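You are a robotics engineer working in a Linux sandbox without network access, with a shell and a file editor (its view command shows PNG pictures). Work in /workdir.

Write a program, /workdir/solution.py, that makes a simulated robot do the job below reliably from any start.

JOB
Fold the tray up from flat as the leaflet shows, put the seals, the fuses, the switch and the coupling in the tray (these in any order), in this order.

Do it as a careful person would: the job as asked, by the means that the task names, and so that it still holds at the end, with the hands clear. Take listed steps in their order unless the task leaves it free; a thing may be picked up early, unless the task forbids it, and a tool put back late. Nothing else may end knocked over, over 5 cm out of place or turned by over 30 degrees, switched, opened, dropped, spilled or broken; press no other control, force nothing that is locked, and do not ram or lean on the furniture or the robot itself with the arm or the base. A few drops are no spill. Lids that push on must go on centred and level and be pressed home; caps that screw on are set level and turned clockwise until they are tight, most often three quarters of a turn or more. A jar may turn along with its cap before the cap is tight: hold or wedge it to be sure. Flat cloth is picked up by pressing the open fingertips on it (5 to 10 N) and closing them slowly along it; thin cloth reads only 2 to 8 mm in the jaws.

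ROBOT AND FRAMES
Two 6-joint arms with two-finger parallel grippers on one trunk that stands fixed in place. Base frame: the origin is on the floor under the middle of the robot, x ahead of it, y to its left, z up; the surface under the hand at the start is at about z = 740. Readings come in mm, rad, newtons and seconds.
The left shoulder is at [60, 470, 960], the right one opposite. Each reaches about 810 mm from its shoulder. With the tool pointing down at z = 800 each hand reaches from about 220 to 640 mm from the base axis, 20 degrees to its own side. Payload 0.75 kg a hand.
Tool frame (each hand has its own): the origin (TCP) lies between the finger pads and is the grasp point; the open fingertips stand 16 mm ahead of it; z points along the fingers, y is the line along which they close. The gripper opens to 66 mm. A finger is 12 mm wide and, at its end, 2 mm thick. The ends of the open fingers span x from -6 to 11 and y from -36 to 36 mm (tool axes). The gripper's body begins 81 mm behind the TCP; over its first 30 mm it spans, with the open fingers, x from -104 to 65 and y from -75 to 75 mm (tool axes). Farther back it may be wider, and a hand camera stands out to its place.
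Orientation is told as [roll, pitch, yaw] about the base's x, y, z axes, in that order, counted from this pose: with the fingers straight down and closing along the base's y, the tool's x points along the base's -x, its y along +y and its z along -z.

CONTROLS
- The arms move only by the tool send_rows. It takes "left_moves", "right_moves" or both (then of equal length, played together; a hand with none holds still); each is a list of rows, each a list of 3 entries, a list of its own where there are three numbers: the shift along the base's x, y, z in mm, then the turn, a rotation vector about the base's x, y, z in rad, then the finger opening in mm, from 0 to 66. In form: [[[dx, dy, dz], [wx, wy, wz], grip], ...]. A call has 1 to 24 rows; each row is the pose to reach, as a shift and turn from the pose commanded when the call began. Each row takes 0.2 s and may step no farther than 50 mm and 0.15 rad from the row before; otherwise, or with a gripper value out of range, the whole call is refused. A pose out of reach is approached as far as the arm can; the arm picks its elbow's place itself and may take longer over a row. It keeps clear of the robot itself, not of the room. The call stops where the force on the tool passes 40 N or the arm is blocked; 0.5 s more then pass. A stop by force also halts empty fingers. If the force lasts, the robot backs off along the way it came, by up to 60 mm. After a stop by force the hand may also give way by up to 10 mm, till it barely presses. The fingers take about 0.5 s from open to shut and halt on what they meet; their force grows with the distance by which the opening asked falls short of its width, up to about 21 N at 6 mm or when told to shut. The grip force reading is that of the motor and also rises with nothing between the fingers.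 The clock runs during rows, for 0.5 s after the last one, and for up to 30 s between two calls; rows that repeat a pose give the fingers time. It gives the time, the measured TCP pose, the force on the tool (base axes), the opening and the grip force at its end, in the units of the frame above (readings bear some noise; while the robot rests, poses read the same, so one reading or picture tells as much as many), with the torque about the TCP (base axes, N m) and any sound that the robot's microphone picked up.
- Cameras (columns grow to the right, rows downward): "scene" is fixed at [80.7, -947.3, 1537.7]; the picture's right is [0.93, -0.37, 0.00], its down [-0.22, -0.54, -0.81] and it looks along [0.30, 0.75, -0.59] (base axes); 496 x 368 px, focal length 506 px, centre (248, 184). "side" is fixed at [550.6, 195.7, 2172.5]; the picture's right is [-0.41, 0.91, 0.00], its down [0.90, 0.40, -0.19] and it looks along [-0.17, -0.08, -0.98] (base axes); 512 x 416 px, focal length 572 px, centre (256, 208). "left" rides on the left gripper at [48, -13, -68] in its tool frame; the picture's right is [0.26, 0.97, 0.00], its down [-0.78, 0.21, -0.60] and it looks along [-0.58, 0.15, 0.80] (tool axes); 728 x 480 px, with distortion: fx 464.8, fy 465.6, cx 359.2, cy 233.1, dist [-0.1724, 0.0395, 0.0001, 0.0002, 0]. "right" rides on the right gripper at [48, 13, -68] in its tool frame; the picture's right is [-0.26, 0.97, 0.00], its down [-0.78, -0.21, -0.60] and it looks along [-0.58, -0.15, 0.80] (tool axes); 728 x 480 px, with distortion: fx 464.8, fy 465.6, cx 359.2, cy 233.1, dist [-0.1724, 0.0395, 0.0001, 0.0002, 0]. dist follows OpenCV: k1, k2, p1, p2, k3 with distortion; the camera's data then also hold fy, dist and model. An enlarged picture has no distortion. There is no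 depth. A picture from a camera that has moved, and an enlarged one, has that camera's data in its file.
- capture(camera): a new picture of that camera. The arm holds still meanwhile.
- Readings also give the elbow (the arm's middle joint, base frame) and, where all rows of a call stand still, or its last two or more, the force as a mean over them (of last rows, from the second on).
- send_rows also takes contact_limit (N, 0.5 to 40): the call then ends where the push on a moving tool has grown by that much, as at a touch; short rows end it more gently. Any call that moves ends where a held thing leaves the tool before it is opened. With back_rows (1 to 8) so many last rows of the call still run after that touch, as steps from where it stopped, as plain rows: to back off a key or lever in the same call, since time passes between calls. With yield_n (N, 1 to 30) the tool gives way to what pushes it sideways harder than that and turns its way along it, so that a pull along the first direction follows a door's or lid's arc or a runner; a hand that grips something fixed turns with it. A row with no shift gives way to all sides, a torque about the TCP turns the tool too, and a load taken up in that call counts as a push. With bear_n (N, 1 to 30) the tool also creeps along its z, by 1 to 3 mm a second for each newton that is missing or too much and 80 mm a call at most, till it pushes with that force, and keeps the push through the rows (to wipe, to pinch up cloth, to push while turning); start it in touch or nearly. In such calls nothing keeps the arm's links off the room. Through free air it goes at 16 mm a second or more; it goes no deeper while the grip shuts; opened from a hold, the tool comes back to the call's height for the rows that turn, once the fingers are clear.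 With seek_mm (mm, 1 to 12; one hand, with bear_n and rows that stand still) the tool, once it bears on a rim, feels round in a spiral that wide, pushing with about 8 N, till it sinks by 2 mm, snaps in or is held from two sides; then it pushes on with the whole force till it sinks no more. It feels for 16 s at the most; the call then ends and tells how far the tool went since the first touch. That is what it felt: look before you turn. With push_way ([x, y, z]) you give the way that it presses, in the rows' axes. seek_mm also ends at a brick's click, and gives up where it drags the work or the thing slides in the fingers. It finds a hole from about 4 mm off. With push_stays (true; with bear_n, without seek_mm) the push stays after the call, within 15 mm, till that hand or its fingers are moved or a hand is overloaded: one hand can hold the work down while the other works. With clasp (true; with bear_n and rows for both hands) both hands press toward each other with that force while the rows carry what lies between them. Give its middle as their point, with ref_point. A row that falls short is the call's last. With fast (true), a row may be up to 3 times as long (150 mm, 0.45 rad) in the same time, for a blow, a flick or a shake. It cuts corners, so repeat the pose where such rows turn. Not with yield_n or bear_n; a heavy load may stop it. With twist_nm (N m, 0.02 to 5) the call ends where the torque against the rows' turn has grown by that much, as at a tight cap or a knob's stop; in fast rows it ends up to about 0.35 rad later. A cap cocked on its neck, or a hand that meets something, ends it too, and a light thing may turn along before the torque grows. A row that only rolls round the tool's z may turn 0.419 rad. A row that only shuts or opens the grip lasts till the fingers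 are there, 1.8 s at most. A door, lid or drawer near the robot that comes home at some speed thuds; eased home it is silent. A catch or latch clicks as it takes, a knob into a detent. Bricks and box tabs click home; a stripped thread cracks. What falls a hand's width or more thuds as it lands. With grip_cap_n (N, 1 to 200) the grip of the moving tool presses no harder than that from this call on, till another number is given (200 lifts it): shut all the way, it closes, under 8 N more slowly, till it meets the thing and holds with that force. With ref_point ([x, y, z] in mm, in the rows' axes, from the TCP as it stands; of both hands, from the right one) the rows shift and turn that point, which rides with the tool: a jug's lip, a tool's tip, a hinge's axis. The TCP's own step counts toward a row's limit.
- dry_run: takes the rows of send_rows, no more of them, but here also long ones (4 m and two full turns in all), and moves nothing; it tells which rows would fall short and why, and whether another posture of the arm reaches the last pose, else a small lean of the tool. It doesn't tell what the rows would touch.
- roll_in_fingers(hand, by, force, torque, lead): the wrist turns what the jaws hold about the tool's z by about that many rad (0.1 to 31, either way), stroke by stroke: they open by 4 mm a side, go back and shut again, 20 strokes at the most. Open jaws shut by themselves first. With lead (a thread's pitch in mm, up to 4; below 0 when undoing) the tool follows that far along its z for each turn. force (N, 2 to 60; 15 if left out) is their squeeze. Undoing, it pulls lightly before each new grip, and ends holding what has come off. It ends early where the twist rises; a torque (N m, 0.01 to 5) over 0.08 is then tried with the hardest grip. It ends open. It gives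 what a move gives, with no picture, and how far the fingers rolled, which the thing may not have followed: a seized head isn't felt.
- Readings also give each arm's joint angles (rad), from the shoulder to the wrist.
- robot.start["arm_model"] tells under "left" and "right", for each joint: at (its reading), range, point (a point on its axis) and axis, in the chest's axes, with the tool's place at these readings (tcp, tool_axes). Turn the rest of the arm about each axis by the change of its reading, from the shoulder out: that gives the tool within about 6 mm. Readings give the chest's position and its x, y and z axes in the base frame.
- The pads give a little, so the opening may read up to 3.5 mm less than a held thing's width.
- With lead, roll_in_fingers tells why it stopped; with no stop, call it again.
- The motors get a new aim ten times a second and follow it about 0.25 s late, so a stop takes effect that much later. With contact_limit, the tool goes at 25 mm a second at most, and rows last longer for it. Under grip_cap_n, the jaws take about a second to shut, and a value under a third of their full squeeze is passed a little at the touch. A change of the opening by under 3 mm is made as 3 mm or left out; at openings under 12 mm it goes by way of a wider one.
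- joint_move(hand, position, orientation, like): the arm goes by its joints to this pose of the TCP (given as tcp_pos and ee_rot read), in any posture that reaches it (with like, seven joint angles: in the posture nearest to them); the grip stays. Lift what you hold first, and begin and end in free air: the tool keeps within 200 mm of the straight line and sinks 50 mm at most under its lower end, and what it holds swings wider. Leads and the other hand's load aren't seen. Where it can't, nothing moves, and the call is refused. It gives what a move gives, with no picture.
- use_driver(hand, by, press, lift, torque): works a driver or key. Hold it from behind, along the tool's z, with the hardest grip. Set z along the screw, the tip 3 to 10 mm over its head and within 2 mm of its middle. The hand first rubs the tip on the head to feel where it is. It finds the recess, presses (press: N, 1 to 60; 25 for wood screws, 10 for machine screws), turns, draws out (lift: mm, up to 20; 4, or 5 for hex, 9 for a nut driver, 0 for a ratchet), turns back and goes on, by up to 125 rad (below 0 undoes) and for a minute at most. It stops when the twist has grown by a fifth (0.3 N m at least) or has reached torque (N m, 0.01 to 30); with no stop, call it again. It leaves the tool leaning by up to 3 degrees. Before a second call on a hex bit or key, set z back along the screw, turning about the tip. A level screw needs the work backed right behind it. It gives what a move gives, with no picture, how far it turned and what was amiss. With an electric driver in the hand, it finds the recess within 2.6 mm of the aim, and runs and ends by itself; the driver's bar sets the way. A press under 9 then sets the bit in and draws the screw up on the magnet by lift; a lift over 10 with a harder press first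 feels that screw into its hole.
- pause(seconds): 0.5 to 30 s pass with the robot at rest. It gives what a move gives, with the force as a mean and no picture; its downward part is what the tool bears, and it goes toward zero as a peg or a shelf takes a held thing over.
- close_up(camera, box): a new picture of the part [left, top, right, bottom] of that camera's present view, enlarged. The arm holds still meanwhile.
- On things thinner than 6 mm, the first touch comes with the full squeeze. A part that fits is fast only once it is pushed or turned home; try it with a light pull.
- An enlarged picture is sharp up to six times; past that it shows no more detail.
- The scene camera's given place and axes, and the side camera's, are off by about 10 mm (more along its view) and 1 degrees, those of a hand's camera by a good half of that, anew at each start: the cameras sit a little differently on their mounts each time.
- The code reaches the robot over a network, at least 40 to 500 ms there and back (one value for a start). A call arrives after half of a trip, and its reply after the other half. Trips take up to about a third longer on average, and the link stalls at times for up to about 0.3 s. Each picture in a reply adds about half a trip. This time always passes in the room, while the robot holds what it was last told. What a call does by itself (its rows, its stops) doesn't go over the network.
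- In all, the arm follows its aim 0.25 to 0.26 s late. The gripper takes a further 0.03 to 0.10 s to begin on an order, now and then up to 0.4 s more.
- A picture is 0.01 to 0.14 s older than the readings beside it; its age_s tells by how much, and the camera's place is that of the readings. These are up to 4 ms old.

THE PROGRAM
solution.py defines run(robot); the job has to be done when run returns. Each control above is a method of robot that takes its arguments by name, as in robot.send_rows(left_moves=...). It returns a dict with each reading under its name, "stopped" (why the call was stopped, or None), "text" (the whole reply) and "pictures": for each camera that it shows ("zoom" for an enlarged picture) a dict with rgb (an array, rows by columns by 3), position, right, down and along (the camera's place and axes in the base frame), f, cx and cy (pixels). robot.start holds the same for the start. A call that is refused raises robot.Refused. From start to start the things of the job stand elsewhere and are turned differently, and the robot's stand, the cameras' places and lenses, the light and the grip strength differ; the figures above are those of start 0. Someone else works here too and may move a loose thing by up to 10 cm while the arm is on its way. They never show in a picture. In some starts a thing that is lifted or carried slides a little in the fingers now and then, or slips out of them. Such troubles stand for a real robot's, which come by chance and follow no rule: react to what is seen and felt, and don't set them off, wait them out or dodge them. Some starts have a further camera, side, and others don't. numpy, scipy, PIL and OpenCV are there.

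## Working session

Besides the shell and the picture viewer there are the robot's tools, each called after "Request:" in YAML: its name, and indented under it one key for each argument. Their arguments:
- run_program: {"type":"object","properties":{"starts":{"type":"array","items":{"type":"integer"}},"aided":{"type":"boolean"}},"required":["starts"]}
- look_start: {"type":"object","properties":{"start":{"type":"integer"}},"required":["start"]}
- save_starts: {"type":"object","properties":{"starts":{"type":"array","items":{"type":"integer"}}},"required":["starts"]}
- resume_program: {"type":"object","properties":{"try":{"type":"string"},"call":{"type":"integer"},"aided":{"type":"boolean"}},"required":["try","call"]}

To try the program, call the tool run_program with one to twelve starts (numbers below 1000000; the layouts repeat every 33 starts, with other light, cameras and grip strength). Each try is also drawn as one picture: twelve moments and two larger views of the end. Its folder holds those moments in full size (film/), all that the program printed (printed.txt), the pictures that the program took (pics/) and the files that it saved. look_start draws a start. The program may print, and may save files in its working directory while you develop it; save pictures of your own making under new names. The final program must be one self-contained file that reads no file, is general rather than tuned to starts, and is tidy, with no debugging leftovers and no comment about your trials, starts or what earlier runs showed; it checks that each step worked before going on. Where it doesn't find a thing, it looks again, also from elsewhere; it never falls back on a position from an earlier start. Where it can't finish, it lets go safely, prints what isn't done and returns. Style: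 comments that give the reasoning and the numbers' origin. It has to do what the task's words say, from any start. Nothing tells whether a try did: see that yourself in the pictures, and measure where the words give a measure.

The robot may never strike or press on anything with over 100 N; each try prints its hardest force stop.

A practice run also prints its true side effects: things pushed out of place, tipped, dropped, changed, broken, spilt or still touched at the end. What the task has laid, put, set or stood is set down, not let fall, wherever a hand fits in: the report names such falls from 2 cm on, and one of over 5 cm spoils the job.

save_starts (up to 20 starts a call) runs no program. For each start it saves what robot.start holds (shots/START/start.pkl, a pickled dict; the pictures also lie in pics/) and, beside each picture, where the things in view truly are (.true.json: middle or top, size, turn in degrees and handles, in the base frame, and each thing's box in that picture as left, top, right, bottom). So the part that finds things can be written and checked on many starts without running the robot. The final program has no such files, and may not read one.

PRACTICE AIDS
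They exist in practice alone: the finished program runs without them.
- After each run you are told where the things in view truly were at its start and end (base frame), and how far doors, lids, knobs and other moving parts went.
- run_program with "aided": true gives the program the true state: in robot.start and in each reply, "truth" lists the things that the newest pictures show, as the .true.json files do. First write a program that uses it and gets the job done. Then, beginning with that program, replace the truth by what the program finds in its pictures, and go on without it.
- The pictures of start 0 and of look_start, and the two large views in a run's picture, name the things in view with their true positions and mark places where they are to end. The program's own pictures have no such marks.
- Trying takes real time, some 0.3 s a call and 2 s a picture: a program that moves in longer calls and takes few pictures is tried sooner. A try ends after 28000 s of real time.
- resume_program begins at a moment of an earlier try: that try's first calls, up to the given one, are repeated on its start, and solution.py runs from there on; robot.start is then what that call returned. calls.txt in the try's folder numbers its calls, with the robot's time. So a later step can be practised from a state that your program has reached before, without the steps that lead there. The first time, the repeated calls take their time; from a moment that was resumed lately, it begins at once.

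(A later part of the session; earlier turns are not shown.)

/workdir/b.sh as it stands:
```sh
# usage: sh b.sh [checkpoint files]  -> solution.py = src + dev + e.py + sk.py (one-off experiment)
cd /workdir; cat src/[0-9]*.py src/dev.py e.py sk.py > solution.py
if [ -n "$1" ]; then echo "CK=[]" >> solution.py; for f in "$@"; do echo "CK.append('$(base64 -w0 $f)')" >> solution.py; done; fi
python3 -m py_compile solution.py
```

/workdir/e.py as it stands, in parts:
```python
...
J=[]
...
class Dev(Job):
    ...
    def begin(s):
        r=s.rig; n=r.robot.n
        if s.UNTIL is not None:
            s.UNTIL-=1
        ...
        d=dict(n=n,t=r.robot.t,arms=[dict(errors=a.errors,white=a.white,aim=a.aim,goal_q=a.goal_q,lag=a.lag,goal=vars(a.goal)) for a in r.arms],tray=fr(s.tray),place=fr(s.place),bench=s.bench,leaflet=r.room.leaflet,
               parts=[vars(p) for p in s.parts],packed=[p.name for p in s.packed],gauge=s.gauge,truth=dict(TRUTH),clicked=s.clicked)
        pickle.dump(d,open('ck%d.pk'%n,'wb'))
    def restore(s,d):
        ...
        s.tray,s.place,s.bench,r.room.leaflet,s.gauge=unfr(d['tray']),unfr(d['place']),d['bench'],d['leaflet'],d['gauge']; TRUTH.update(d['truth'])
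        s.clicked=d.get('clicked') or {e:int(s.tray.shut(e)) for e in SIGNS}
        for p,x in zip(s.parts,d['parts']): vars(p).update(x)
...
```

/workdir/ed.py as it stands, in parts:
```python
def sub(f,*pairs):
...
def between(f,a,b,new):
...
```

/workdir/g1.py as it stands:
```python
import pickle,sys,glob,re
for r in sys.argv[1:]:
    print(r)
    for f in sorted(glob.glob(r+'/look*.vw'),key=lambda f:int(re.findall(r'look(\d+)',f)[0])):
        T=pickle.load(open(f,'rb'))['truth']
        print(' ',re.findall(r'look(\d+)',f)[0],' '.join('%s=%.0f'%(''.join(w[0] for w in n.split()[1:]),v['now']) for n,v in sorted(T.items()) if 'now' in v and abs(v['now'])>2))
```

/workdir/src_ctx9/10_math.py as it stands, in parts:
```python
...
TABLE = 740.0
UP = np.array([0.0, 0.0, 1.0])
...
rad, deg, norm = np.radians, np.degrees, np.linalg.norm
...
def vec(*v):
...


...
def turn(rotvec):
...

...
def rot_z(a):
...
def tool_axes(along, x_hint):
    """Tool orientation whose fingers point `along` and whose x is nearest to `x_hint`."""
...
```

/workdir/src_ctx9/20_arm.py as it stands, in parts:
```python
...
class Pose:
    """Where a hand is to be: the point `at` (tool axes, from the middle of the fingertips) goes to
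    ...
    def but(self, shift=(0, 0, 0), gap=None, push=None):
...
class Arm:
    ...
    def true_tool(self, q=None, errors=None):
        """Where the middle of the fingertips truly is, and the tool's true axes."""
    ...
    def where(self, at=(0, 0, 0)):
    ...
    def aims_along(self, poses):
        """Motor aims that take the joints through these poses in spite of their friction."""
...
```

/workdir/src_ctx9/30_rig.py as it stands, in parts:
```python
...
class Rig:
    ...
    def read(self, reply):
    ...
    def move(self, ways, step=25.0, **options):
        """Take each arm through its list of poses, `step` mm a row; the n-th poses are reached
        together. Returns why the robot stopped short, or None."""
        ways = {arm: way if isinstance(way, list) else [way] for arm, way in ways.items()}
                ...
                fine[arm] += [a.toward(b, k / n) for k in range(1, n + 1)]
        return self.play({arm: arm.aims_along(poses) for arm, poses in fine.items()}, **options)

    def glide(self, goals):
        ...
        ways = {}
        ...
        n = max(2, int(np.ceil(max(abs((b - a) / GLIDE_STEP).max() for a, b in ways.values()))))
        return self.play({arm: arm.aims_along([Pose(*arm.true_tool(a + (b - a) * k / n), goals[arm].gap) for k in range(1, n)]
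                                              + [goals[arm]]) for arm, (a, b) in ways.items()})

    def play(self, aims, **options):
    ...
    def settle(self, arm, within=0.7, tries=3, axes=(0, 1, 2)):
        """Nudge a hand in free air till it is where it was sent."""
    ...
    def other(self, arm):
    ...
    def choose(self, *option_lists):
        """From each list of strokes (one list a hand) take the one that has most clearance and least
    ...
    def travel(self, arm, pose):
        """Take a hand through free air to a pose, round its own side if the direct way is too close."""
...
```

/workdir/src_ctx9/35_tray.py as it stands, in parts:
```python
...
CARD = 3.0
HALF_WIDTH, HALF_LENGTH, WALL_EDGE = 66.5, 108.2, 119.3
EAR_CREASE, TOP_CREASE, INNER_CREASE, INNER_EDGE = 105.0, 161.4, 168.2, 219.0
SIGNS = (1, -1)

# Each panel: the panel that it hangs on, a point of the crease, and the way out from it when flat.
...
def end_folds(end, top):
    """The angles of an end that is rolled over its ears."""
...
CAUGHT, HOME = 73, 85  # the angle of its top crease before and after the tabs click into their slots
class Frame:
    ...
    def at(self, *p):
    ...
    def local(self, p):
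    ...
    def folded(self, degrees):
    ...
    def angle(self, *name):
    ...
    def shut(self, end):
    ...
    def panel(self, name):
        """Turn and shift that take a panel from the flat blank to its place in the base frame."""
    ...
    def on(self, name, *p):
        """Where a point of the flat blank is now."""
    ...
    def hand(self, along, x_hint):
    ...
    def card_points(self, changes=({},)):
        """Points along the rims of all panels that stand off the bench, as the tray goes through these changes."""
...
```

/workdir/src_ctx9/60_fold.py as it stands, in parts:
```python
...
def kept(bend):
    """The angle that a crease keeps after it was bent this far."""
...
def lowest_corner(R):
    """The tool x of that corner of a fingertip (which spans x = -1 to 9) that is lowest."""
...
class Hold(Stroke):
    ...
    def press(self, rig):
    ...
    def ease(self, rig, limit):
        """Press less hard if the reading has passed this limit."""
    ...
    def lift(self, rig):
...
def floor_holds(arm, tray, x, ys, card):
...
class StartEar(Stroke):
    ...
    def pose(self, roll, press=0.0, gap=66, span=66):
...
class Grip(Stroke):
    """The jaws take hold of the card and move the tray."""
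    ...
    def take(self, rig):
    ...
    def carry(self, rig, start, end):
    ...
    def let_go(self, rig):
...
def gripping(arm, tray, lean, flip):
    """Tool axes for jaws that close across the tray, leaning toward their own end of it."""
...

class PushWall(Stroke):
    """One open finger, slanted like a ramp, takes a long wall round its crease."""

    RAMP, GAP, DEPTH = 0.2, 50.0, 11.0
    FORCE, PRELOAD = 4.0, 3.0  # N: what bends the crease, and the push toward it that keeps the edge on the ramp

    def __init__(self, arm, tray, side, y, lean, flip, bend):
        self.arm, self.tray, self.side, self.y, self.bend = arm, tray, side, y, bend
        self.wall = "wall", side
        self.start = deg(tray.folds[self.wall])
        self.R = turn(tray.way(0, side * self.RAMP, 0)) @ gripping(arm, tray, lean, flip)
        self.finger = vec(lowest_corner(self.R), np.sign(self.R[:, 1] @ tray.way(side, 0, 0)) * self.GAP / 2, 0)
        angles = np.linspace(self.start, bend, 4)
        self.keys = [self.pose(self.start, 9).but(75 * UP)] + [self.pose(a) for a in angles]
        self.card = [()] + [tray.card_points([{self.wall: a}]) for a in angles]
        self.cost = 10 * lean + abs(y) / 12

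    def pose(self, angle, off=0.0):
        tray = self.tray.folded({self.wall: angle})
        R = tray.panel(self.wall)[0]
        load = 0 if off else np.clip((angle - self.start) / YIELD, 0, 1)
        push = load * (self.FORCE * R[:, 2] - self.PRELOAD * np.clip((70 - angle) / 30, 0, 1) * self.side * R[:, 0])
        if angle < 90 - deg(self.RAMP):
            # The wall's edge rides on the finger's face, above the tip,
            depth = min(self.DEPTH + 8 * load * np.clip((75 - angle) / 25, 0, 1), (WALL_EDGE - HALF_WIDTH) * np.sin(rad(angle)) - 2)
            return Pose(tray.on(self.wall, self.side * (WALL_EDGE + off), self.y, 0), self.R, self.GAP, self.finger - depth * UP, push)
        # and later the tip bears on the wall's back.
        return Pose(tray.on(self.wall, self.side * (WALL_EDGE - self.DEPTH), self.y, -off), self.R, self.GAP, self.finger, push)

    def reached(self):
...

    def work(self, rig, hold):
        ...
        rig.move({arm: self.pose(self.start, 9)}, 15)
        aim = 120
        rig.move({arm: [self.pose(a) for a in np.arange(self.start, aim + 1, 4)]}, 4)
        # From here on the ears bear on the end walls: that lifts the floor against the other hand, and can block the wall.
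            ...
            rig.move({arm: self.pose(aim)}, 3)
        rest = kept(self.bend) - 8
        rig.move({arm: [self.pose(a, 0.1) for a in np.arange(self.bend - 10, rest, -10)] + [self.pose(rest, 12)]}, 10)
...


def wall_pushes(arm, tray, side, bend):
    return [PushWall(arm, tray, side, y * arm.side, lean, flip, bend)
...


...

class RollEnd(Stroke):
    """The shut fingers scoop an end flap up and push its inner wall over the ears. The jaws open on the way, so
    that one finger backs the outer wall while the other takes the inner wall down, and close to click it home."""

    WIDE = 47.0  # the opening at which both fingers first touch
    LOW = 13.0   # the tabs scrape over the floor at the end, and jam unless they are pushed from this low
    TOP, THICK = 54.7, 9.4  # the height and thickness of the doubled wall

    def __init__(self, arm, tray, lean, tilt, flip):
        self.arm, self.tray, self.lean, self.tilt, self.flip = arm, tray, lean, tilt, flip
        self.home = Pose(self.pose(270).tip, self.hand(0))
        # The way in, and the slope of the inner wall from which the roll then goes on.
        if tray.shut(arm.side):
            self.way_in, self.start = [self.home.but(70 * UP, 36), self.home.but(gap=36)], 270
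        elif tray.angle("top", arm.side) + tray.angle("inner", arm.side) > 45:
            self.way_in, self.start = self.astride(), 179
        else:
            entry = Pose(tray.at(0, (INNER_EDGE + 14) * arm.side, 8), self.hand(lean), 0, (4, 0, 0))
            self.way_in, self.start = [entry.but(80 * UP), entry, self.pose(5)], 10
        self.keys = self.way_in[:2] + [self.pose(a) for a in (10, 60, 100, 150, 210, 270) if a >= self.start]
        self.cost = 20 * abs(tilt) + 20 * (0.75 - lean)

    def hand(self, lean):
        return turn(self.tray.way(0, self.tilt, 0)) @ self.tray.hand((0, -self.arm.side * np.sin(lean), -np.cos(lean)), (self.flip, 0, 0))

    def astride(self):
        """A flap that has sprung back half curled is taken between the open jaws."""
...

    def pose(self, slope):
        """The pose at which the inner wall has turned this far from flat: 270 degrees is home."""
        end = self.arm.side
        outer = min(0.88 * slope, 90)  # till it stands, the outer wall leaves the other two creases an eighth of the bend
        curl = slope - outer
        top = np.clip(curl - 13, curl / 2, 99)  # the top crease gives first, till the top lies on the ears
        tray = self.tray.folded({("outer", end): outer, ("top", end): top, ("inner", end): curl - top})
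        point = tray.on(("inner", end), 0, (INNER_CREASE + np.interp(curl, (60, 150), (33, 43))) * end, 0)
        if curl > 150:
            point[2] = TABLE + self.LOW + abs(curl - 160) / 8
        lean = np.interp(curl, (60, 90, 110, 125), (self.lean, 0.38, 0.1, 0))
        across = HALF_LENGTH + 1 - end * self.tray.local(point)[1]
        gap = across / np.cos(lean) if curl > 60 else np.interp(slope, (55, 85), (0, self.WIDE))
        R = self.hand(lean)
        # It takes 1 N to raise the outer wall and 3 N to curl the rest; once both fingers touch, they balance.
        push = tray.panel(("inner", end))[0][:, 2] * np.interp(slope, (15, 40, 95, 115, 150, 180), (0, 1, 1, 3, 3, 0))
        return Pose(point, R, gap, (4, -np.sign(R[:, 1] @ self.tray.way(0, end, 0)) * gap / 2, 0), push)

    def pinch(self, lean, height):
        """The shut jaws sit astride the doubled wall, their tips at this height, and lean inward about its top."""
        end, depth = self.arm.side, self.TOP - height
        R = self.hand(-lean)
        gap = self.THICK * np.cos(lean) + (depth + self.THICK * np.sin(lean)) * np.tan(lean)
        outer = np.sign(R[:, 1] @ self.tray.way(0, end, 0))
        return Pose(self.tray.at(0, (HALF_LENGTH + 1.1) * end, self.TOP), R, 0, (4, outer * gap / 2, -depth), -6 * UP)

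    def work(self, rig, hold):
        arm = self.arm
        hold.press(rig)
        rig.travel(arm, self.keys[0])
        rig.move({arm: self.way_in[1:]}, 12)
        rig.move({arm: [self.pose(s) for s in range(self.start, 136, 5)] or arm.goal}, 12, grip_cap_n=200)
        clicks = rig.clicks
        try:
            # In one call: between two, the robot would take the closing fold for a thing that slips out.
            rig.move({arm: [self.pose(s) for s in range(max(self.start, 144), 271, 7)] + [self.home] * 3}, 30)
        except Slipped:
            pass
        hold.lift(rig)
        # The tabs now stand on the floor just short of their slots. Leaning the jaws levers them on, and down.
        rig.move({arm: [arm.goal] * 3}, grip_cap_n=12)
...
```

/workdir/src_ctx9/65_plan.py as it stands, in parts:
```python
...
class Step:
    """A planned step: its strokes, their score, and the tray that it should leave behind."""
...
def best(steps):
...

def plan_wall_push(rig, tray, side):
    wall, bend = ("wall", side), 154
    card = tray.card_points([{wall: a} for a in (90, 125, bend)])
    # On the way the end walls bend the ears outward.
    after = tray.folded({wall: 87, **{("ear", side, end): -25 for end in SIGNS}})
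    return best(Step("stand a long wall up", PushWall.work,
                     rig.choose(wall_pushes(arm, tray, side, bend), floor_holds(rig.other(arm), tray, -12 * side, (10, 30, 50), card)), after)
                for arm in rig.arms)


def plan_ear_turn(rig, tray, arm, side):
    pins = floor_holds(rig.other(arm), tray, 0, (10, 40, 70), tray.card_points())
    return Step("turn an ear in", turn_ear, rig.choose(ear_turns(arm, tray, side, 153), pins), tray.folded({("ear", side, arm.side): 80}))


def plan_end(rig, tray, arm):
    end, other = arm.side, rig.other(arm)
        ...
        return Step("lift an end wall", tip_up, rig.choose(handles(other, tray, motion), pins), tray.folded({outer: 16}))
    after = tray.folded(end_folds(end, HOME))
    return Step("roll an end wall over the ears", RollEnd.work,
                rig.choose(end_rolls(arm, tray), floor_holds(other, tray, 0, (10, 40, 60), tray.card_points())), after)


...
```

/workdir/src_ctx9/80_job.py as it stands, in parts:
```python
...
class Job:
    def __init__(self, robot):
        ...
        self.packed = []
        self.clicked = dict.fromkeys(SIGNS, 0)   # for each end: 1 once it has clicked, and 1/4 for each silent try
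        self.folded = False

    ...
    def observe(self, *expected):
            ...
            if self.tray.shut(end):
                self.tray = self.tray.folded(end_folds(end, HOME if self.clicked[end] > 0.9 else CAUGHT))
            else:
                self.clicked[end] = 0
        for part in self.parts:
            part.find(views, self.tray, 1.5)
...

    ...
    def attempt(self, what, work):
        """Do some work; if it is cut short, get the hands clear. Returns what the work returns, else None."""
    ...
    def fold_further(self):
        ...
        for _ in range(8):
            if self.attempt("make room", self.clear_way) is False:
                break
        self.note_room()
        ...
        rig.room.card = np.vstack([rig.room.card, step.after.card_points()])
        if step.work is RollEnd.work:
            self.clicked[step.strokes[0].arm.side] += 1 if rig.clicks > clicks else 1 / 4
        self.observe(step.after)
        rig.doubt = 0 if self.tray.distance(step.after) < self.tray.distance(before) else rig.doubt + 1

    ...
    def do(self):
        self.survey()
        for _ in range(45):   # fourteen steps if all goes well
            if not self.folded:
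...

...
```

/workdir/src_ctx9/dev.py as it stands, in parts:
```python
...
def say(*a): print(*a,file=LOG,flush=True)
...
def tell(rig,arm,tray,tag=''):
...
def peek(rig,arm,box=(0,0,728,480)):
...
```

```bash
cd /workdir && python3 - <<'E'
from ed import *
between('60_fold.py','class PushWall(Stroke):','    def pose(self, angle, off=0.0):','''class PushWall(Stroke):
    """One open finger, slanted like a ramp, takes a long wall round its crease. An ear that was started would
    prop itself on the end wall from 100 degrees on, so the other finger bends it back while the wall is upright."""

    RAMP, GAP, DEPTH = 0.2, 50.0, 11.0
    FORCE, PRELOAD = 4.0, 3.0  # N: what bends the crease, and the push toward it that keeps the edge on the ramp
    UPRIGHT = 92.0

    def __init__(self, arm, tray, side, y, lean, flip, bend):
        self.arm, self.tray, self.side, self.y, self.bend = arm, tray, side, y, bend
        self.wall = "wall", side
        self.start = deg(tray.folds[self.wall])
        self.R = turn(tray.way(0, side * self.RAMP, 0)) @ gripping(arm, tray, lean, flip)
        self.finger = vec(lowest_corner(self.R), np.sign(self.R[:, 1] @ tray.way(side, 0, 0)) * self.GAP / 2, 0)
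        self.swing = [self.swung(a) for a in vec(0, 1, 2, 3, 3, 2, 1, 0) * np.pi / 6] if bent_in(tray, side, arm.side) else []
        way = ([(a, self.pose(a)) for a in (self.start, (self.start + self.UPRIGHT) / 2)] + [(self.UPRIGHT, pose) for pose in self.swing[1:4]]
               + [(a, self.pose(a)) for a in (self.UPRIGHT, (self.UPRIGHT + bend) / 2, bend)])
        self.keys = [self.pose(self.start, 9).but(75 * UP)] + [pose for _, pose in way]
        self.card = [()] + [tray.card_points([{self.wall: a}]) for a, _ in way]
        self.cost = 10 * lean + abs(y) / 12

    def swung(self, angle):
        """The hand has rolled about the finger that holds the wall up; a quarter turn bends the ear 25 degrees out."""
        upright, outer = self.pose(self.UPRIGHT), np.sign(self.finger[1])
        R = self.R @ rot_z(angle * outer * np.sign(self.R[:, 0] @ self.tray.way(0, self.arm.side, 0)))
        aside = self.tray.way(self.side * (np.cos(angle) + 5 * np.sin(angle)), 0, 0)   # a fingertip is 2 by 10 mm
        return Pose(upright.point + aside - 6 * np.sin(angle) * UP, R, self.GAP, (4, outer * (self.GAP / 2 + 1), 0), upright.push)

''')
between('60_fold.py','        aim = 120\n','        rest = kept(self.bend) - 8','''        rig.move({arm: [self.pose(a) for a in np.linspace(self.start, self.UPRIGHT, 19)]}, 4)
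        if self.swing:
            rig.move({arm: self.swing})
        aim = min(124, self.bend)
        rig.move({arm: [self.pose(a) for a in np.linspace(self.UPRIGHT, aim, 9)]}, 4)
        # From here on the ears bear on the end walls, which lifts the floor against the other hand.
        while aim < self.bend + 28 and self.reached() < self.bend - 1.5 and arm.force < 30:
            hold.ease(rig, 30)
            aim += np.clip(self.bend - self.reached(), 3, 12)
            rig.move({arm: self.pose(aim)}, 3)
''')
between('60_fold.py','def wall_pushes(','class RollEnd(Stroke):','''def bent_in(tray, side, end):
    return tray.angle("ear", side, end) > 5


def wall_pushes(arm, tray, side, ys, bend):
    return [PushWall(arm, tray, side, y * arm.side, lean, flip, bend) for y in ys for lean in (0.1, 0.3, 0.5) for flip in (1, -1)]


def ear_turns(arm, tray, side, bend):
    """Pushed from behind, an ear tilts its wall inward and digs into the end wall; so the jaws take it by its
    faces and turn with it. They hold it 48 mm out, where the inner finger still fits beside the wall at the end.
    Where the wrist can't roll that far, the open jaws come down already turned by `lead` degrees.
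    The wall leans out a little meanwhile, which keeps the ear off the floor, and as it would stay
    that way, it is last pulled upright by pressing the ear down."""
    ear, wall, spot = ("ear", side, arm.side), ("wall", side), (side * 98, arm.side * 153, CARD / 2)
    grips = []
    for lead, flip in itertools.product((0, 20, 35), (1, -1)):
        start = deg(tray.folds[ear]) + lead
        R0, shift0 = tray.folded({ear: start}).panel(ear)

        def motion(t, start=start, R0=R0, shift0=shift0):
            R, shift = tray.folded({ear: np.interp(t, (0, 2 / 3, 0.89), (start, bend, kept(bend))),
                                    wall: np.interp(t, (0, 0.2, 0.86, 0.97), (tray.angle(*wall), 85.5, 85.5, 95))}).panel(ear)
            return R @ R0.T, shift - R @ R0.T @ shift0
        R = tool_axes(-side * R0[:, 0], flip * R0[:, 1])
        grips.append(Grip(arm, Pose(R0 @ spot + shift0, R, 36, (4, 0, 0)), 2, 8, motion, np.zeros((0, 3)),
                          Pose(tray.on(ear, spot), R, 36, (4, 0, 0))))
        grips[-1].cost = lead / 5
    return grips


def turn_ear(grip, rig, hold):
    hold.press(rig)
    if grip.take(rig):
        for third in range(3):
            grip.carry(rig, third / 3, (third + 1) / 3)
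    grip.let_go(rig)
    hold.lift(rig)


''')
between('60_fold.py','class RollEnd(Stroke):','    def hand(self, lean):','''class RollEnd(Stroke):
    """The shut fingers scoop an end flap up and push its inner wall over the ears. The jaws open on the way, so
    that one finger backs the outer wall while the other takes the inner wall down, and then close on both."""

    WIDE = 47.0  # the opening at which both fingers first touch
    LOW = 10.0   # the tabs scrape over the floor at the end, and jam unless they are pushed from this low

    def __init__(self, arm, tray, lean, tilt, flip):
        self.arm, self.tray, self.lean, self.tilt, self.flip = arm, tray, lean, tilt, flip
        # The way in, and the slope of the inner wall from which the roll then goes on.
        if tray.angle("top", arm.side) + tray.angle("inner", arm.side) > 45:
            self.way_in, self.start = self.astride(), 179
        else:
            entry = Pose(tray.at(0, (INNER_EDGE + 14) * arm.side, 8), self.hand(lean), 0, (4, 0, 0))
            self.way_in, self.start = [entry.but(80 * UP), entry, self.pose(5)], 10
        self.keys = (self.way_in[:2] + [self.pose(a) for a in (10, 60, 100, 150, 200) if a >= self.start]
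                     + [self.spread(43, self.LOW), self.pinch(rad(20), self.LOW)])
        self.cost = 20 * abs(tilt) + 20 * (0.75 - lean)

''')
between('60_fold.py','    def pose(self, slope):',None,'''    def pose(self, slope):
        """The pose at which the inner wall has turned this far from flat, up to 200 degrees (270 is home)."""
        end = self.arm.side
        outer = min(0.88 * slope, 90)  # till it stands, the outer wall leaves the other two creases an eighth of the bend
        curl = slope - outer
        top = max(curl - 13, curl / 2)  # the top crease gives first
        tray = self.tray.folded({("outer", end): outer, ("top", end): top, ("inner", end): curl - top})
        point = tray.on(("inner", end), 0, (INNER_CREASE + np.interp(curl, (60, 110), (33, 38))) * end, 0)
        lean = np.interp(curl, (60, 90, 110), (self.lean, 0.38, 0.1))
        across = HALF_LENGTH + 1 - end * self.tray.local(point)[1]
        gap = across / np.cos(lean) if curl > 60 else np.interp(slope, (55, 85), (0, self.WIDE))
        R = self.hand(lean)
        # It takes 1 N to raise the outer wall and 3 N to curl the rest; once both fingers touch, they balance.
        push = tray.panel(("inner", end))[0][:, 2] * np.interp(slope, (15, 40, 95, 115, 150, 180), (0, 1, 1, 3, 3, 0))
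        return Pose(point, R, gap, (4, -np.sign(R[:, 1] @ self.tray.way(0, end, 0)) * gap / 2, 0), push)

    def spread(self, gap, height):
        """The upright jaws have their outer finger at the outer wall, and their tips at this height."""
        R = self.hand(0)
        return Pose(self.tray.at(0, (HALF_LENGTH + 1 - gap / 2) * self.arm.side, height), R, gap, (4, 0, 0), -4 * UP)

    def pinch(self, lean, height):
        """The shut jaws sit astride the doubled wall, their tips at this height, and lean inward about its top."""
        end, depth = self.arm.side, END_HEIGHT - height
        R = self.hand(-lean)
        gap = END_THICKNESS * np.cos(lean) + (depth + END_THICKNESS * np.sin(lean)) * np.tan(lean)
        outer = np.sign(R[:, 1] @ self.tray.way(0, end, 0))
        return Pose(self.tray.at(0, (HALF_LENGTH + 1.1) * end, END_HEIGHT), R, 0, (4, outer * gap / 2, -depth), -6 * UP)

    def work(self, rig, hold):
        arm = self.arm
        hold.press(rig)
        rig.travel(arm, self.keys[0])
        rig.move({arm: self.way_in[1:]}, 12)
        rig.move({arm: [self.pose(s) for s in range(self.start, 136, 5)] or arm.goal}, 12, grip_cap_n=200)
        # The jaws close only when they are all the way down: from then on friction holds them at their height.
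        rig.move({arm: [self.pose(s) for s in range(max(self.start, 144), 201, 7)]
                  + [self.spread(43, z) for z in np.linspace(36, self.LOW, 6)]}, 30)
        rig.settle(arm, 1.5, axes=(2,))
        hold.lift(rig)
        clicks = rig.clicks
        with contextlib.suppress(Slipped):   # the robot may take the closing fold for a thing that slips out
            rig.move({arm: [self.spread(gap, self.LOW) for gap in (36, 29, 22, 15)] + [self.pinch(0, self.LOW)] * 4})
        # The tabs now stand over their slots. Leaning the jaws levers them down.
        rig.move({arm: [arm.goal] * 3}, grip_cap_n=12)
        height = self.tray.local(arm.where())[2]
        for lean in (4, 8, 12, 16, 20) * (arm.gap < 18):
            if rig.clicks < clicks + 2:
                rig.move({arm: self.pinch(rad(lean), height)}, 4)
        # Only the widest opening lets go of a flap that springs back.
        open_ = Pose(*arm.true_tool(), 66)
        rig.move({arm: [open_] * 5})
        rig.move({arm: open_.but(80 * UP)}, 15)


def end_rolls(arm, tray):
    return [RollEnd(arm, tray, lean, tilt, flip) for lean in (0.75, 0.6) for tilt in (0, -0.2, 0.2) for flip in (1, -1)]


class PressEnd(Stroke):
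    """The shut fingertips press on top of a doubled wall: that clicks its tabs if they haven't yet, and squares the fold."""

    PRESS = 17.0  # N; the tabs take about 5

    def __init__(self, arm, tray, tilt, spin):
        self.arm = arm
        R = turn(tray.way(0, tilt, 0)) @ tray.hand(-UP, (0, 1, 0)) @ rot_z(spin)
        self.top = Pose(tray.at(0, (HALF_LENGTH - 4) * arm.side, END_HEIGHT + 2.5), R, 0, (4, 0, 0))
        self.keys = [self.top.but(70 * UP), self.top.but(push=-self.PRESS * UP)]
        self.cost = 20 * abs(tilt) + 5 * abs(np.sin(spin))   # best with the tips' breadth across the wall

    def work(self, rig):
        arm, top = self.arm, self.top
        rig.travel(arm, self.keys[0])
        rig.move({arm: [top.but(28 * UP), top.but(8 * UP)]}, 15)
        rig.settle(arm, 0.8, axes=(0, 1))
        rig.move({arm: [top] + [top.but(push=-share * self.PRESS * UP) for share in (0.3, 0.6, 0.8, 1, 1)]}, 3)
        rig.move({arm: [top, top.but(8 * UP)]}, 3)
        rig.move({arm: self.keys[0]})


def end_presses(arm, tray):
    return [PressEnd(arm, tray, tilt, spin) for tilt in (0, -0.2, 0.2) for spin in np.arange(4) * np.pi / 2]
''')
sub('35_tray.py','SIGNS = (1, -1)\n','END_HEIGHT, END_THICKNESS = 54.7, 9.4   # of an end wall that is doubled over the ears\nSIGNS = (1, -1)\n')
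between('65_plan.py','def plan_wall_push(','def plan_ear_turn(','''def plan_wall_push(rig, tray, side):
    wall, steps = ("wall", side), []
    # A started ear has to be straightened by the hand at its own end; if both are, the first hand does only that.
    needed = [arm for arm in rig.arms if bent_in(tray, side, arm.side)]
    bend = 157 if len(needed) < 2 else 96
    pushes, pins = ((88,), (-30, -10, 10)) if needed else ((45, 70, 92), (10, 30, 50))
    card = tray.card_points([{wall: a} for a in (90, (90 + bend) / 2, bend)])
    for arm in needed or rig.arms:
        # On the way the end walls bend the ears outward.
        ears = {("ear", side, end): -30 for end in SIGNS} if bend > 100 else {("ear", side, arm.side): -5}
        choice = rig.choose(wall_pushes(arm, tray, side, pushes, bend), floor_holds(rig.other(arm), tray, -12 * side, pins, card))
        steps.append(Step("stand a long wall up", PushWall.work, choice, tray.folded({wall: kept(bend), **ears})))
    return best(steps)


''')
sub('65_plan.py','''    after = tray.folded(end_folds(end, HOME))
    return Step("roll an end wall over the ears", RollEnd.work,
                rig.choose(end_rolls(arm, tray), floor_holds(other, tray, 0, (10, 40, 60), tray.card_points())), after)
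''','''    if tray.shut(end):
        return Step("press an end wall home", PressEnd.work, rig.choose(end_presses(arm, tray)), tray.folded(end_folds(end, HOME)))
    pins = floor_holds(other, tray, 0, (10, 40, 60), tray.card_points())
    return Step("roll an end wall over the ears", RollEnd.work, rig.choose(end_rolls(arm, tray), pins), tray.folded(end_folds(end, CAUGHT)))
''')
sub('80_job.py','''        self.clicked = dict.fromkeys(SIGNS, 0)   # for each end: 1 once it has clicked, and 1/4 for each silent try
''','''        self.clicked = dict.fromkeys(SIGNS, False)   # for each end: whether its tabs were heard to click,
        self.pressed = dict.fromkeys(SIGNS, 0)       # and how often it was pressed
''','''                self.tray = self.tray.folded(end_folds(end, HOME if self.clicked[end] > 0.9 else CAUGHT))
            else:
                self.clicked[end] = 0
''','''                home = self.pressed[end] >= (1 if self.clicked[end] else 3)
                self.tray = self.tray.folded(end_folds(end, HOME if home else CAUGHT))
            else:
                self.clicked[end], self.pressed[end] = False, 0
''','''        if step.work is RollEnd.work:
            self.clicked[step.strokes[0].arm.side] += 1 if rig.clicks > clicks else 1 / 4
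''','''        end = step.strokes[0].arm.side
        self.clicked[end] |= rig.clicks > clicks
        self.pressed[end] += step.work is PressEnd.work
''','''            if self.attempt("make room", self.clear_way) is False:
                break''','''            if not self.attempt("make room", self.clear_way):
                break''','# fourteen steps','# sixteen steps')
sub('30_rig.py','''together. Returns why the robot stopped short, or None."""''','together."""','return self.play({arm: arm.aims_along(poses)','self.play({arm: arm.aims_along(poses)','''        return self.play({arm: arm.aims_along([Pose(*arm.true_tool(a + (b - a) * k / n), goals[arm].gap) for k in range(1, n)]
                                              + [goals[arm]])''','''        self.play({arm: arm.aims_along([Pose(*arm.true_tool(a + (b - a) * k / n), goals[arm].gap) for k in range(1, n)]
                                       + [goals[arm]])''')
s=open('e.py').read()
s=s.replace("clicked=s.clicked)","clicked=s.clicked,pressed=s.pressed)").replace("s.clicked=d.get('clicked') or {e:int(s.tray.shut(e)) for e in SIGNS}","s.clicked={e:bool(c) for e,c in d['clicked'].items()}; s.pressed=d.get('pressed') or {e:int(s.tray.shut(e)) for e in SIGNS}")
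open('e.py','w').write(s)
E
grep -n "len(steps) < 20" src/*.py; cat mock.py | head -80
```

```text
src/65_plan.py:134:    while tray and len(steps) < 20:
"""Kinematic stand-in, only to check reach and syntax of solution.py offline. usage: mock.py layout"""
import sys,os,runpy,pickle,base64,numpy as np,time
os.makedirs('/tmp/mk%s'%sys.argv[1],exist_ok=True); os.chdir('/tmp/mk%s'%sys.argv[1])
G=runpy.run_path('/workdir/solution.py'); g=G['run'].__globals__
from scipy.spatial.transform import Rotation as Rot
N=int(sys.argv[1]) if len(sys.argv)>1 else 28
T=pickle.load(open('/workdir/truth33.pkl','rb'))[N]
class M:
    class Refused(Exception): pass
    def __init__(s):
        s.st=pickle.load(open('/workdir/shots/%s/start.pkl'%N,'rb')); s.arms={h:g['Arm'](h) for h in('left','right')}; s.t=0; s.n=0
        s.P={h:(np.array(s.st[h+'_tcp_pos']),Rot.from_euler('xyz',s.st[h+'_ee_rot']).as_matrix()@g['FINGERS_DOWN']) for h in s.arms}; s.g={h:66 for h in s.arms}
        if 'CK' in g:
            d=pickle.loads(base64.b64decode(g['CK']))
            for h,a in zip(s.arms,d['arms']): s.P[h]=s.arms[h].forward(a['aim'])
        s.start=s.rep(); s.start['pictures']=s.st['pictures']; s.start['truth']=list(T.values())
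    def rep(s):
        r=dict(stopped=None,text='heard: click',t=s.t,truth=[]); s.n+=1
        for h,(p,R) in s.P.items():
            q=s.arms[h].inverse(p,R)
            if JOB and JOB[0].rig.arms[h=='right'].goal_q is not None and h in s.moved: q=s.moved[h]; p,R=s.arms[h].forward(q)
            r.update({h+'_tcp_pos':p.tolist(),h+'_ee_rot':Rot.from_matrix(R@g['FINGERS_DOWN']).as_euler('xyz').tolist(),h+'_joint angles':np.insert(q,2,0).tolist(),h+'_finger_gap':s.g[h],h+'_finger_force':0,h+'_wrist_force':[0,0,0],h+'_torque':[0,0,0]})
        return r
    moved={}
    def send_rows(s,**k):
        fr=sys._getframe(3)
        for h in s.arms:
            rows=k.get(h+'_moves')
            if rows:
                pp,RR=np.zeros(3),np.eye(3)
                for d,w,gap in rows:
                    R=g['turn'](w)
                    assert np.linalg.norm(d-pp)<=50 and np.linalg.norm(g['rotvec'](R@RR.T))<=.15 and 0<=gap<=66,'row refused'
                    pp,RR=np.array(d),R
                s.P[h]=(s.P[h][0]+pp,RR@s.P[h][1]); s.g[h]=58 if gap==0 else gap; n=len(rows)
                if 'batch' in fr.f_locals: s.moved[h]=[v[2] for a,v in fr.f_locals['batch'][-1].items() if a.name==h][0]
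        s.t+=.2*n+.8; return s.rep()
    def joint_move(s,hand,position,orientation,like=None): s.moved.pop(hand,0); s.P[hand]=(np.array(position),Rot.from_euler('xyz',orientation).as_matrix()@g['FINGERS_DOWN']); return s.rep()
    def pause(s,seconds): return s.rep()
    def capture(s,camera): r=s.rep(); r['pictures']=s.st['pictures']; return r
    def close_up(s,camera,box): r=s.rep(); r['pictures']={'zoom':s.st['pictures'][camera]}; return r
g['MOCK']=True; g['came_along']=lambda *a:False; JOB=[]
def find(p,views,tray,within=0):
    if p.base is None: p.base=np.array([*T[p.name]['centre'][:2],740.]); p.yaw=np.radians(T[p.name]['yaw']); p.base-=14*(p.name=='switch')*g['rot_z'](p.yaw)[:,0]
    return True
g['Part'].find=find; g['Grip'].holds=g['Carry'].holds=lambda s:True
g['find_leaflet']=lambda v:pickle.load(open('/workdir/leaf33.pkl','rb'))[N]
g['slide_to_fit']=lambda *a:g['true_tray'](); g['card_share']=lambda *a:1; g['track0']=lambda v,gs:(gs[0],1)
class S:
    miss=0
    def __init__(s,v,t): s.view=v
g['Sighting']=S; g['calibrate']=lambda a,s,t:(t,0); g['keep']=lambda *a,**k:0
g['bare_bench']=lambda v:np.array([(x,y,740.) for x in range(300,540,15) for y in range(-510,511,15)])
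_i=g['Job'].__init__
def init(s,r): _i(s,r); JOB.append(s)
g['Job'].__init__=init
m=M(); G['run'](m); print(open('log.txt').read() if len(sys.argv)<3 else ''.join(l for l in open('log.txt') if 'PRINT' in l or 'pull' in l or 'FAIL' in l or ' move ' in l and '743' not in l),end=''); print(N,'mock ok: calls',m.n,'t %.0f'%m.t)
```

```bash
cd /workdir && sed -i "s/base64.b64decode(g\['CK'\])/base64.b64decode(g['CK'][0])/" mock.py && cat > sk.py <<'E'
def spy(cls,skip='',low=110):
    w0=cls.work
    def work(self, rig, *a):
        arm = self.arm; m0=rig.move
        def move(ways,*a,**k):
            try: m0(ways,*a,**k)
            finally:
                if arm in ways and arm.where()[2]<TABLE+low:
                    tell(rig,arm,J[0].tray,rig.robot.n); say('       F %.0f %.0f'%(arm.force,rig.other(arm).force),'r %.0f'%self.reached() if cls is PushWall else '',' '.join(x for x in peek(rig,arm).split() if x[0] not in skip))
        rig.move=move
        try: w0(self,rig,*a)
        finally: rig.move=m0
    cls.work=work
def setup(job):
    if 'MOCK' in globals(): return
    job.UNTIL=10
    spy(PushWall); spy(RollEnd); spy(PressEnd,low=70)
E
sh b.sh; (python3 mock.py 4 q & python3 mock.py 3 q; wait); grep -E "^[0-9]" /tmp/mk4/log.txt
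```

```text
40 move seals [366. 302. 740.] -> [300. 390. 740.]
4 mock ok: calls 450 t 1030
40 move coupling [ 542. -265.  740.] -> [ 465. -405.  740.]
   pull l [619. 221. 740.] to [619. 266. 740.] z [ 0.2 -0.1 -1. ]
3 mock ok: calls 456 t 1055
40 move seals [366. 302. 740.] -> [300. 390. 740.]
52 lift an ear r 20
67 slide the tray within reach r 20
84 lift a long wall r 9
109 stand a long wall up l 4
132 lift a long wall l 1
153 stand a long wall up r -1
176 turn an ear in l 8
200 turn an ear in l -3
224 turn an ear in r 8
248 turn an ear in r -9
272 lift an end wall r -10
295 roll an end wall over the ears l 5
317 press an end wall home l 20
327 lift an end wall l -10
350 roll an end wall over the ears r -3
370 press an end wall home r 20
380 move switch [551.  79. 740.] -> [387.  -7. 743.]
397 move seals [300. 390. 740.] -> [388.  45. 743.]
414 move fuses [ 564. -266.  740.] -> [410. -54. 743.]
432 move coupling [ 360. -326.  740.] -> [356. -54. 743.]
```

```bash
cd /workdir && sh b.sh runs/065_start37/ck200.pk
```

```text
(no output)
```

Request:
resume_program:
  try: "065_start37"
  call: 200
  aided: true

```text
start 37: the program ran to its end; ended at 1097 s after 297 calls; force stops 0; side effects: none; picture: runs/069_start37/film.png
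truly, at the start (base frame, mm): tray middle [385.0, -5.0, 741.0], turned -56.0 degrees; seals middle [366.0, 302.0, 751.0], turned -14.0 degrees; tray inside top [389.0, -3.0, 743.0], turned -56.0 degrees; fuses middle [564.0, -266.0, 750.0], turned 93.0 degrees; switch middle [551.0, 65.0, 752.0], turned -91.0 degrees; coupling middle [360.0, -326.0, 755.0], turned -6.0 degrees; tray right front ear middle [384.0, -168.0, 741.0], turned to 0.0 degrees (shut 90.0, open 0.0); tray right outer wall middle [461.0, -117.0, 741.0], turned to 0.0 degrees (shut 90.0, open 0.0); tray right wall top middle [478.0, -142.0, 741.0], turned to 0.0 degrees (shut 90.0, open 0.0); tray right inner wall middle [494.0, -166.0, 741.0], turned to 0.0 degrees (shut 90.0, open 0.0); tray left outer wall middle [310.0, 107.0, 741.0], turned to 0.0 degrees (shut 90.0, open 0.0); tray front wall middle [308.0, -57.0, 741.0], turned to 0.0 degrees (shut 90.0, open 0.0); tray left wall top middle [293.0, 132.0, 741.0], turned to 0.0 degrees (shut 90.0, open 0.0); tray left back ear middle [386.0, 158.0, 741.0], turned to 0.0 degrees (shut 90.0, open 0.0); tray left inner wall middle [277.0, 156.0, 741.0], turned to 0.0 degrees (shut 90.0, open 0.0); tray left front ear middle [234.0, 55.0, 741.0], turned to 0.0 degrees (shut 90.0, open 0.0)
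truly, at the end (base frame, mm): tray middle [421.0, -45.0, 741.0], turned -81.0 degrees; seals middle [286.0, 374.0, 751.0], turned 0.0 degrees; tray inside top [425.0, -45.0, 743.0], turned -81.0 degrees; fuses middle [564.0, -266.0, 750.0], turned 93.0 degrees; switch middle [515.0, 379.0, 752.0], turned 180.0 degrees; coupling middle [286.0, -316.0, 755.0], turned -8.0 degrees; tray right front ear middle [399.0, -161.0, 769.0], turned to 78.8 degrees (shut 90.0, open 0.0); tray right inner wall middle [451.0, -237.0, 742.0], turned to -0.0 degrees (shut 90.0, open 0.0); tray right wall top middle [447.0, -208.0, 742.0], turned to -0.0 degrees (shut 90.0, open 0.0); tray right outer wall middle [442.0, -179.0, 742.0], turned to 0.4 degrees (shut 90.0, open 0.0); tray left wall top middle [399.0, 96.0, 786.0], turned to 15.8 degrees (shut 90.0, open 0.0); tray left inner wall middle [401.0, 82.0, 809.0], turned to 62.2 degrees (shut 90.0, open 0.0); tray right back ear middle [478.0, -148.0, 769.0], turned to 79.1 degrees (shut 90.0, open 0.0); tray left outer wall middle [402.0, 78.0, 762.0], turned to 50.3 degrees (shut 90.0, open 0.0); tray front wall middle [353.0, -56.0, 768.0], turned to 85.1 degrees (shut 90.0, open 0.0); tray left front ear middle [365.0, 55.0, 769.0], turned to 83.1 degrees (shut 90.0, open 0.0)
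truly, parts that move: tray right front ear turns from 90 (shut) to 0 (open) degrees: 0 at the start, -68.5 to 151.4 on the way, 78.8 at the end; tray right outer wall turns from 90 (shut) to 0 (open) degrees: 0 at the start, 0 to 0.8 on the way, 0.4 at the end; tray right wall top turns from 90 (shut) to 0 (open) degrees: 0 at the start, 0 to 0 on the way, -0 at the end; tray right inner wall turns from 90 (shut) to 0 (open) degrees: 0 at the start, 0 to 0 on the way, -0 at the end; tray left outer wall turns from 90 (shut) to 0 (open) degrees: 0 at the start, 0 to 90.9 on the way, 50.3 at the end; tray front wall turns from 90 (shut) to 0 (open) degrees: 0 at the start, 0 to 158.2 on the way, 85.1 at the end; tray left wall top turns from 90 (shut) to 0 (open) degrees: 0 at the start, -9 to 98 on the way, 15.8 at the end; tray left back ear turns from 90 (shut) to 0 (open) degrees: 0 at the start, -28.9 to 151.9 on the way, 83.1 at the end
```

```bash
cd /workdir; R=$(ls -d runs/* | tail -1); cat $R/log.txt | cut -c1-170 | sed 's/felt.*gap/gap/' | paste -sd'\n' | sed 's/  */ /g'; python3 g1.py $R
```

```text
200 stand a long wall up r -1
 force call 203 35 9
 206 r at [-125.9 -90.5 20.4] want [-125.1 -88. 21.1] gap 50.2
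 F 5 7 r 10 bw=86.3 fw=21.5 lbe=-28.9 low=0.7 rfe=14.4 row=0.7 @[[390.0, -9.0, 741.0]]
 209 r at [-61.2 -90.4 43.4] want [-66.5 -88. 43.3] gap 50.2
 F 11 3 r 99 bw=85.9 fw=24.7 lbe=-28.9 rfe=14.3 @[[413.0, -6.0, 741.0]]
 212 r at [-63. -91.4 43.9] want [-67.5 -88. 43.3] gap 50.2
 F 9 6 r 99 bw=85.9 fw=22.9 lbe=-28.9 rfe=9.9 @[[413.0, -6.0, 741.0]]
 214 r at [-41.2 -92.5 35. ] want [-44.4 -88. 37. ] gap 50.2
 F 11 5 r 129 bw=85.9 fw=22.9 lbe=-28.9 rbe=-27.9 rfe=9.9 @[[413.0, -6.0, 741.0]]
 216 r at [-34.2 -92.1 28.8] want [-37.5 -88. 31.6] gap 50.2
 F 11 5 r 142 bw=85.9 fw=22.9 lbe=-28.9 rbe=-27.9 rfe=9.9 @[[413.0, -6.0, 741.0]]
 218 r at [-30.3 -91.9 21.6] want [-31.8 -88. 24.9] gap 50.2
 F 12 5 r 153 bw=85.9 fw=22.9 lbe=-28.9 rbe=-27.9 rfe=9.9 @[[413.0, -6.0, 741.0]]
 220 r at [-29. -92.3 18.4] want [-30.3 -88. 22.4] gap 50.2
 F 11 4 r 158 bw=85.9 fw=22.9 lbe=-28.9 rbe=-27.9 rfe=9.9 @[[413.0, -6.0, 741.0]]
 222 r at [-86.3 -89. 39.7] want [-87. -88. 40.3] gap 50.2
 F 14 5 r 65 bw=85.9 fw=22.9 lbe=-28.9 rbe=-27.9 rfe=9.9 @[[413.0, -6.0, 741.0]]
 224 r at [-88.6 -88.5 99.9] want [-87. -88. 100.3] gap 50.2
 F 8 5 r 78 bw=85.9 fw=22.9 lbe=-28.9 rbe=-27.9 rfe=9.9 @[[413.0, -6.0, 741.0]]
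 410 -6 10 e--=9 | 0.97 
233 move switch [552. 73. 740.] -> [525. 375. 740.]
249 stand a long wall up r -2
 254 r at [-126.8 -87.9 23.2] want [-124.3 -88. 23.4] gap 49.9
 F 5 30 r 12 bw=85.9 fw=22.9 lbe=-28.9 rfe=9.9 @[[413.0, -7.0, 741.0]]
 257 r at [-69.8 -87.6 42.9] want [-66.5 -88. 43.3] gap 51.2
 F 17 30 r 87 bw=85.9 fw=84.6 lbe=-28.9 rbe=-27.9 rfe=10.0 @[[413.0, -7.0, 741.0]]
 260 r at [-67.8 -91.1 41.1] want [-67.5 -88. 43.3] gap 50.7
 F 17 30 r 92 bw=85.9 fw=89.5 lbe=-28.9 rbe=-27.9 rfe=-5.6 @[[413.0, -7.0, 741.0]]
 262 r at [-44.3 -91.5 35.6] want [-44.4 -88. 37. ] gap 50.7
 F 18 29 r 125 bw=85.9 fw=123.0 lbe=-28.9 rbe=-27.9 rfe=-5.6 @[[413.0, -7.0, 741.0]]
 264 r at [-37.8 -91.5 30.6] want [-37.5 -88. 31.6] gap 50.7
 F 17 29 r 137 bw=85.9 fw=134.6 lbe=-28.9 lfe=-0.6 rbe=-27.9 rfe=-5.6 @[[413.0, -7.0, 741.0]]
 266 r at [-33.8 -91.3 26.8] want [-31.8 -88. 24.9] gap 51.2
 F 24 30 r 144 bw=85.9 fw=142.5 lbe=-28.9 lfe=-15.8 rbe=-27.9 rfe=-17.0 @[[413.0, -7.0, 741.0]]
 269 r at [-28.3 -90.5 23. ] want [-27.9 -88. 17.6] gap 51.2
 F 30 10 r 153 bw=85.9 fw=149.7 lbe=-28.9 lfe=-36.9 rbe=-27.9 rfe=-36.9 @[[415.0, -6.0, 741.0]]
 271 r at [-25.8 -90.7 17.8] want [-26.8 -88. 14.6] gap 50.4
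 F 21 12 r 160 bw=85.9 fw=158.2 lbe=-28.9 lfe=-68.5 rbe=-27.9 rfe=-68.5 @[[415.0, -6.0, 741.0]]
 273 r at [-87.1 -88.7 41.5] want [-87. -88. 40.3] gap 49.9
 F 14 11 r 65 bw=85.9 fw=87.1 lbe=-28.9 lfe=-32.3 rfe=-32.2 @[[415.0, -6.0, 741.0]]
 275 r at [-88.6 -89. 99.9] want [-87. -88. 100.3] gap 49.9
 F 7 11 r 78 bw=85.9 fw=87.1 lbe=-28.9 lfe=-32.3 rbe=-27.9 rfe=-32.2 @[[415.0, -6.0, 741.0]]
 414 -6 10 w-=84 e-+=-26 e--=-31 | 0.96 
284 turn an ear in l 8
 412 -6 10 e++=82 e-+=-31 | 0.96 
314 turn an ear in l -6
 412 -7 10 e-+=85 | 0.96 
343 turn an ear in r -2
 411 -6 10 e+-=80 | 0.96 
373 turn an ear in r -5
 412 -7 10 e--=82 | 0.95 
401 lift an end wall r -8
 410 -8 10 o+=12 | 0.96 
428 roll an end wall over the ears l 4
 433 l at [ 1.4 209.4 2.4] want [ -0. 201. 7.5] gap 0.0
 F 21 28 bw=85.3 fw=87.8 lbe=79.2 liw=-9.5 low=19.1 lwt=-9.0 rbe=79.5 rfe=79.3 @[[412.0, -10.0, 741.0]]
 436 l at [-1.1 82.7 83.1] want [ 0. 82.3 84.9] gap 46.8
 F 14 27 bw=81.9 fw=83.6 lbe=93.8 lfe=95.0 liw=12.5 low=90.9 lwt=31.2 rbe=79.5 rfe=79.2 @[[412.0, -10.0, 741.0]]
 438 l at [-3.9 91.5 5. ] want [ 0. 87.7 10. ] gap 42.9
 F 11 27 bw=86.4 fw=86.4 lbe=90.8 lfe=90.9 liw=48.4 low=89.9 lwt=98.0 rbe=79.5 rfe=79.2 @[[412.0, -10.0, 741.0]]
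 443 l at [ -0.2 111. 50.9] want [ 0. 109.3 54.7] gap 35.1
 F 17 7 bw=86.4 fw=86.4 lbe=89.0 lfe=89.0 liw=108.7 low=85.2 lwt=30.2 rbe=79.3 rfe=79.1 @[[411.0, 5.0, 744.0]]
 445 l at [ -0.5 111.8 50.5] want [ 0. 109.3 54.7] gap 35.1
 F 18 6 bw=86.4 fw=86.4 lbe=89.0 lfe=89.0 liw=108.9 low=85.2 lwt=30.0 rbe=79.3 rfe=79.1 @[[411.0, 6.0, 744.0]]
 447 l at [ 3.6 107. 7.8] want [ 3.5 107.6 5.8] gap 66.0
 F 10 8 bw=86.3 fw=86.4 lbe=85.0 lfe=85.0 liw=60.4 low=55.0 lwt=40.5 rbe=79.3 rfe=79.0 @[[413.0, -4.0, 741.0]]
 449 l at [ 3.7 109.2 86.5] want [ 3.5 107.6 85.8] gap 66.0
 F 8 8 bw=86.3 fw=86.4 lbe=84.2 lfe=84.2 liw=60.2 low=50.6 lwt=40.9 rbe=79.3 rfe=79.0 row=0.6 @[[414.0, -9.0, 741.0]]
 412 -9 9 o+=49 t+=24 i+=81 e-+=86 | 0.94 err -0.6 -0.7 0.2 t+ true 41 i+ true 60
456 roll an end wall over the ears l 3
 461 l at [ -0. 115.6 44. ] want [ -0. 114.9 45. ] gap 66.0
 F 11 28 bw=86.3 fw=86.4 lbe=84.2 lfe=84.2 liw=60.2 low=50.5 lwt=40.9 rbe=79.3 rfe=79.0 row=0.6 @[[414.0, -9.0, 741.0]]
 463 l at [ 0.3 115.2 43.9] want [ -0. 114.9 45. ] gap 66.0
 F 12 28 bw=86.3 fw=86.4 lbe=84.2 lfe=84.2 liw=60.2 low=50.5 lwt=40.9 rbe=79.3 rfe=79.0 row=0.6 @[[414.0, -9.0, 741.0]]
 !! STOP call 465 send_rows stopped in row 11 (left hand): the held thing left the tool; the commanded pose is now the measured one
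 465 l at [-0.2 92.3 4.7] want [ 0. 87.7 10. ] gap 42.9
 F 6 4 bw=85.3 fw=85.5 lbe=88.4 lfe=88.4 liw=83.9 low=81.1 lwt=42.8 rbe=79.3 rfe=79.0 row=0.6 @[[414.0, -9.0, 741.0]]
PRINT While trying to roll an end wall over the ears: stopped in row 11 (left hand): the held thing left the tool; the commanded pose is now the measured one
 415 -26 9 t+=11 i+=89 | 0.95 err 0.3 0.1 0.2 t+ true 36 i+ true 61
477 roll an end wall over the ears l -4
 482 l at [ -0.6 115.9 44.6] want [ 0. 113.9 45. ] gap 66.0
 F 12 26 bw=85.3 fw=85.5 lbe=83.3 lfe=83.5 liw=61.2 low=50.5 lwt=36.3 rbe=79.2 rfe=78.9 row=0.6 @[[416.0, -26.0, 741.0]]
 484 l at [ -0.6 115.4 43.9] want [ 0. 113.9 45. ] gap 66.0
 F 11 25 bw=85.3 fw=85.5 lbe=83.3 lfe=83.5 liw=61.2 low=50.5 lwt=36.3 rbe=79.2 rfe=78.9 row=0.6 @[[416.0, -26.0, 741.0]]
 !! STOP call 486 send_rows stopped in row 11 (left hand): the held thing left the tool; the commanded pose is now the measured one
 486 l at [-0.9 95.6 5.4] want [-0. 87.7 10. ] gap 43.4
 F 7 5 bw=85.1 fw=85.1 lbe=87.7 lfe=87.7 liw=90.7 low=77.0 lwt=33.0 rbe=79.2 rfe=78.9 row=0.6 @[[417.0, -27.0, 741.0]]
PRINT While trying to roll an end wall over the ears: stopped in row 11 (left hand): the held thing left the tool; the commanded pose is now the measured one
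 419 -45 9 t+=17 i+=59 | 0.95 
undone ['fold the tray', 'put the switch in the tray', 'put the seals in the tray', 'put the fuses in the tray', 'put the coupling in the tray'] calls 497 t 1097 real 102
runs/069_start37
  233 bw=86 fw=23 lbe=-29 rbe=-28 rfe=10
  284 bw=86 fw=87 lbe=-29 lfe=-32 rbe=-28 rfe=-32
  314 bw=87 fw=87 lbe=80 lfe=-32 rbe=-28 rfe=-32
  343 bw=87 fw=87 lbe=80 lfe=81 rbe=-28 rfe=-32
  373 bw=87 fw=88 lbe=80 lfe=81 rbe=80 rfe=-32
  401 bw=87 fw=88 lbe=80 lfe=81 rbe=80 rfe=79
  428 bw=85 fw=88 lbe=79 lfe=81 low=12 rbe=80 rfe=79
  456 bw=86 fw=86 lbe=84 lfe=84 liw=60 low=51 lwt=41 rbe=79 rfe=79
  477 bw=85 fw=86 lbe=83 lfe=84 liw=61 low=51 lwt=36 rbe=79 rfe=79
  497 bw=85 fw=85 lbe=83 lfe=83 liw=62 low=50 lwt=16 rbe=79 rfe=79
```

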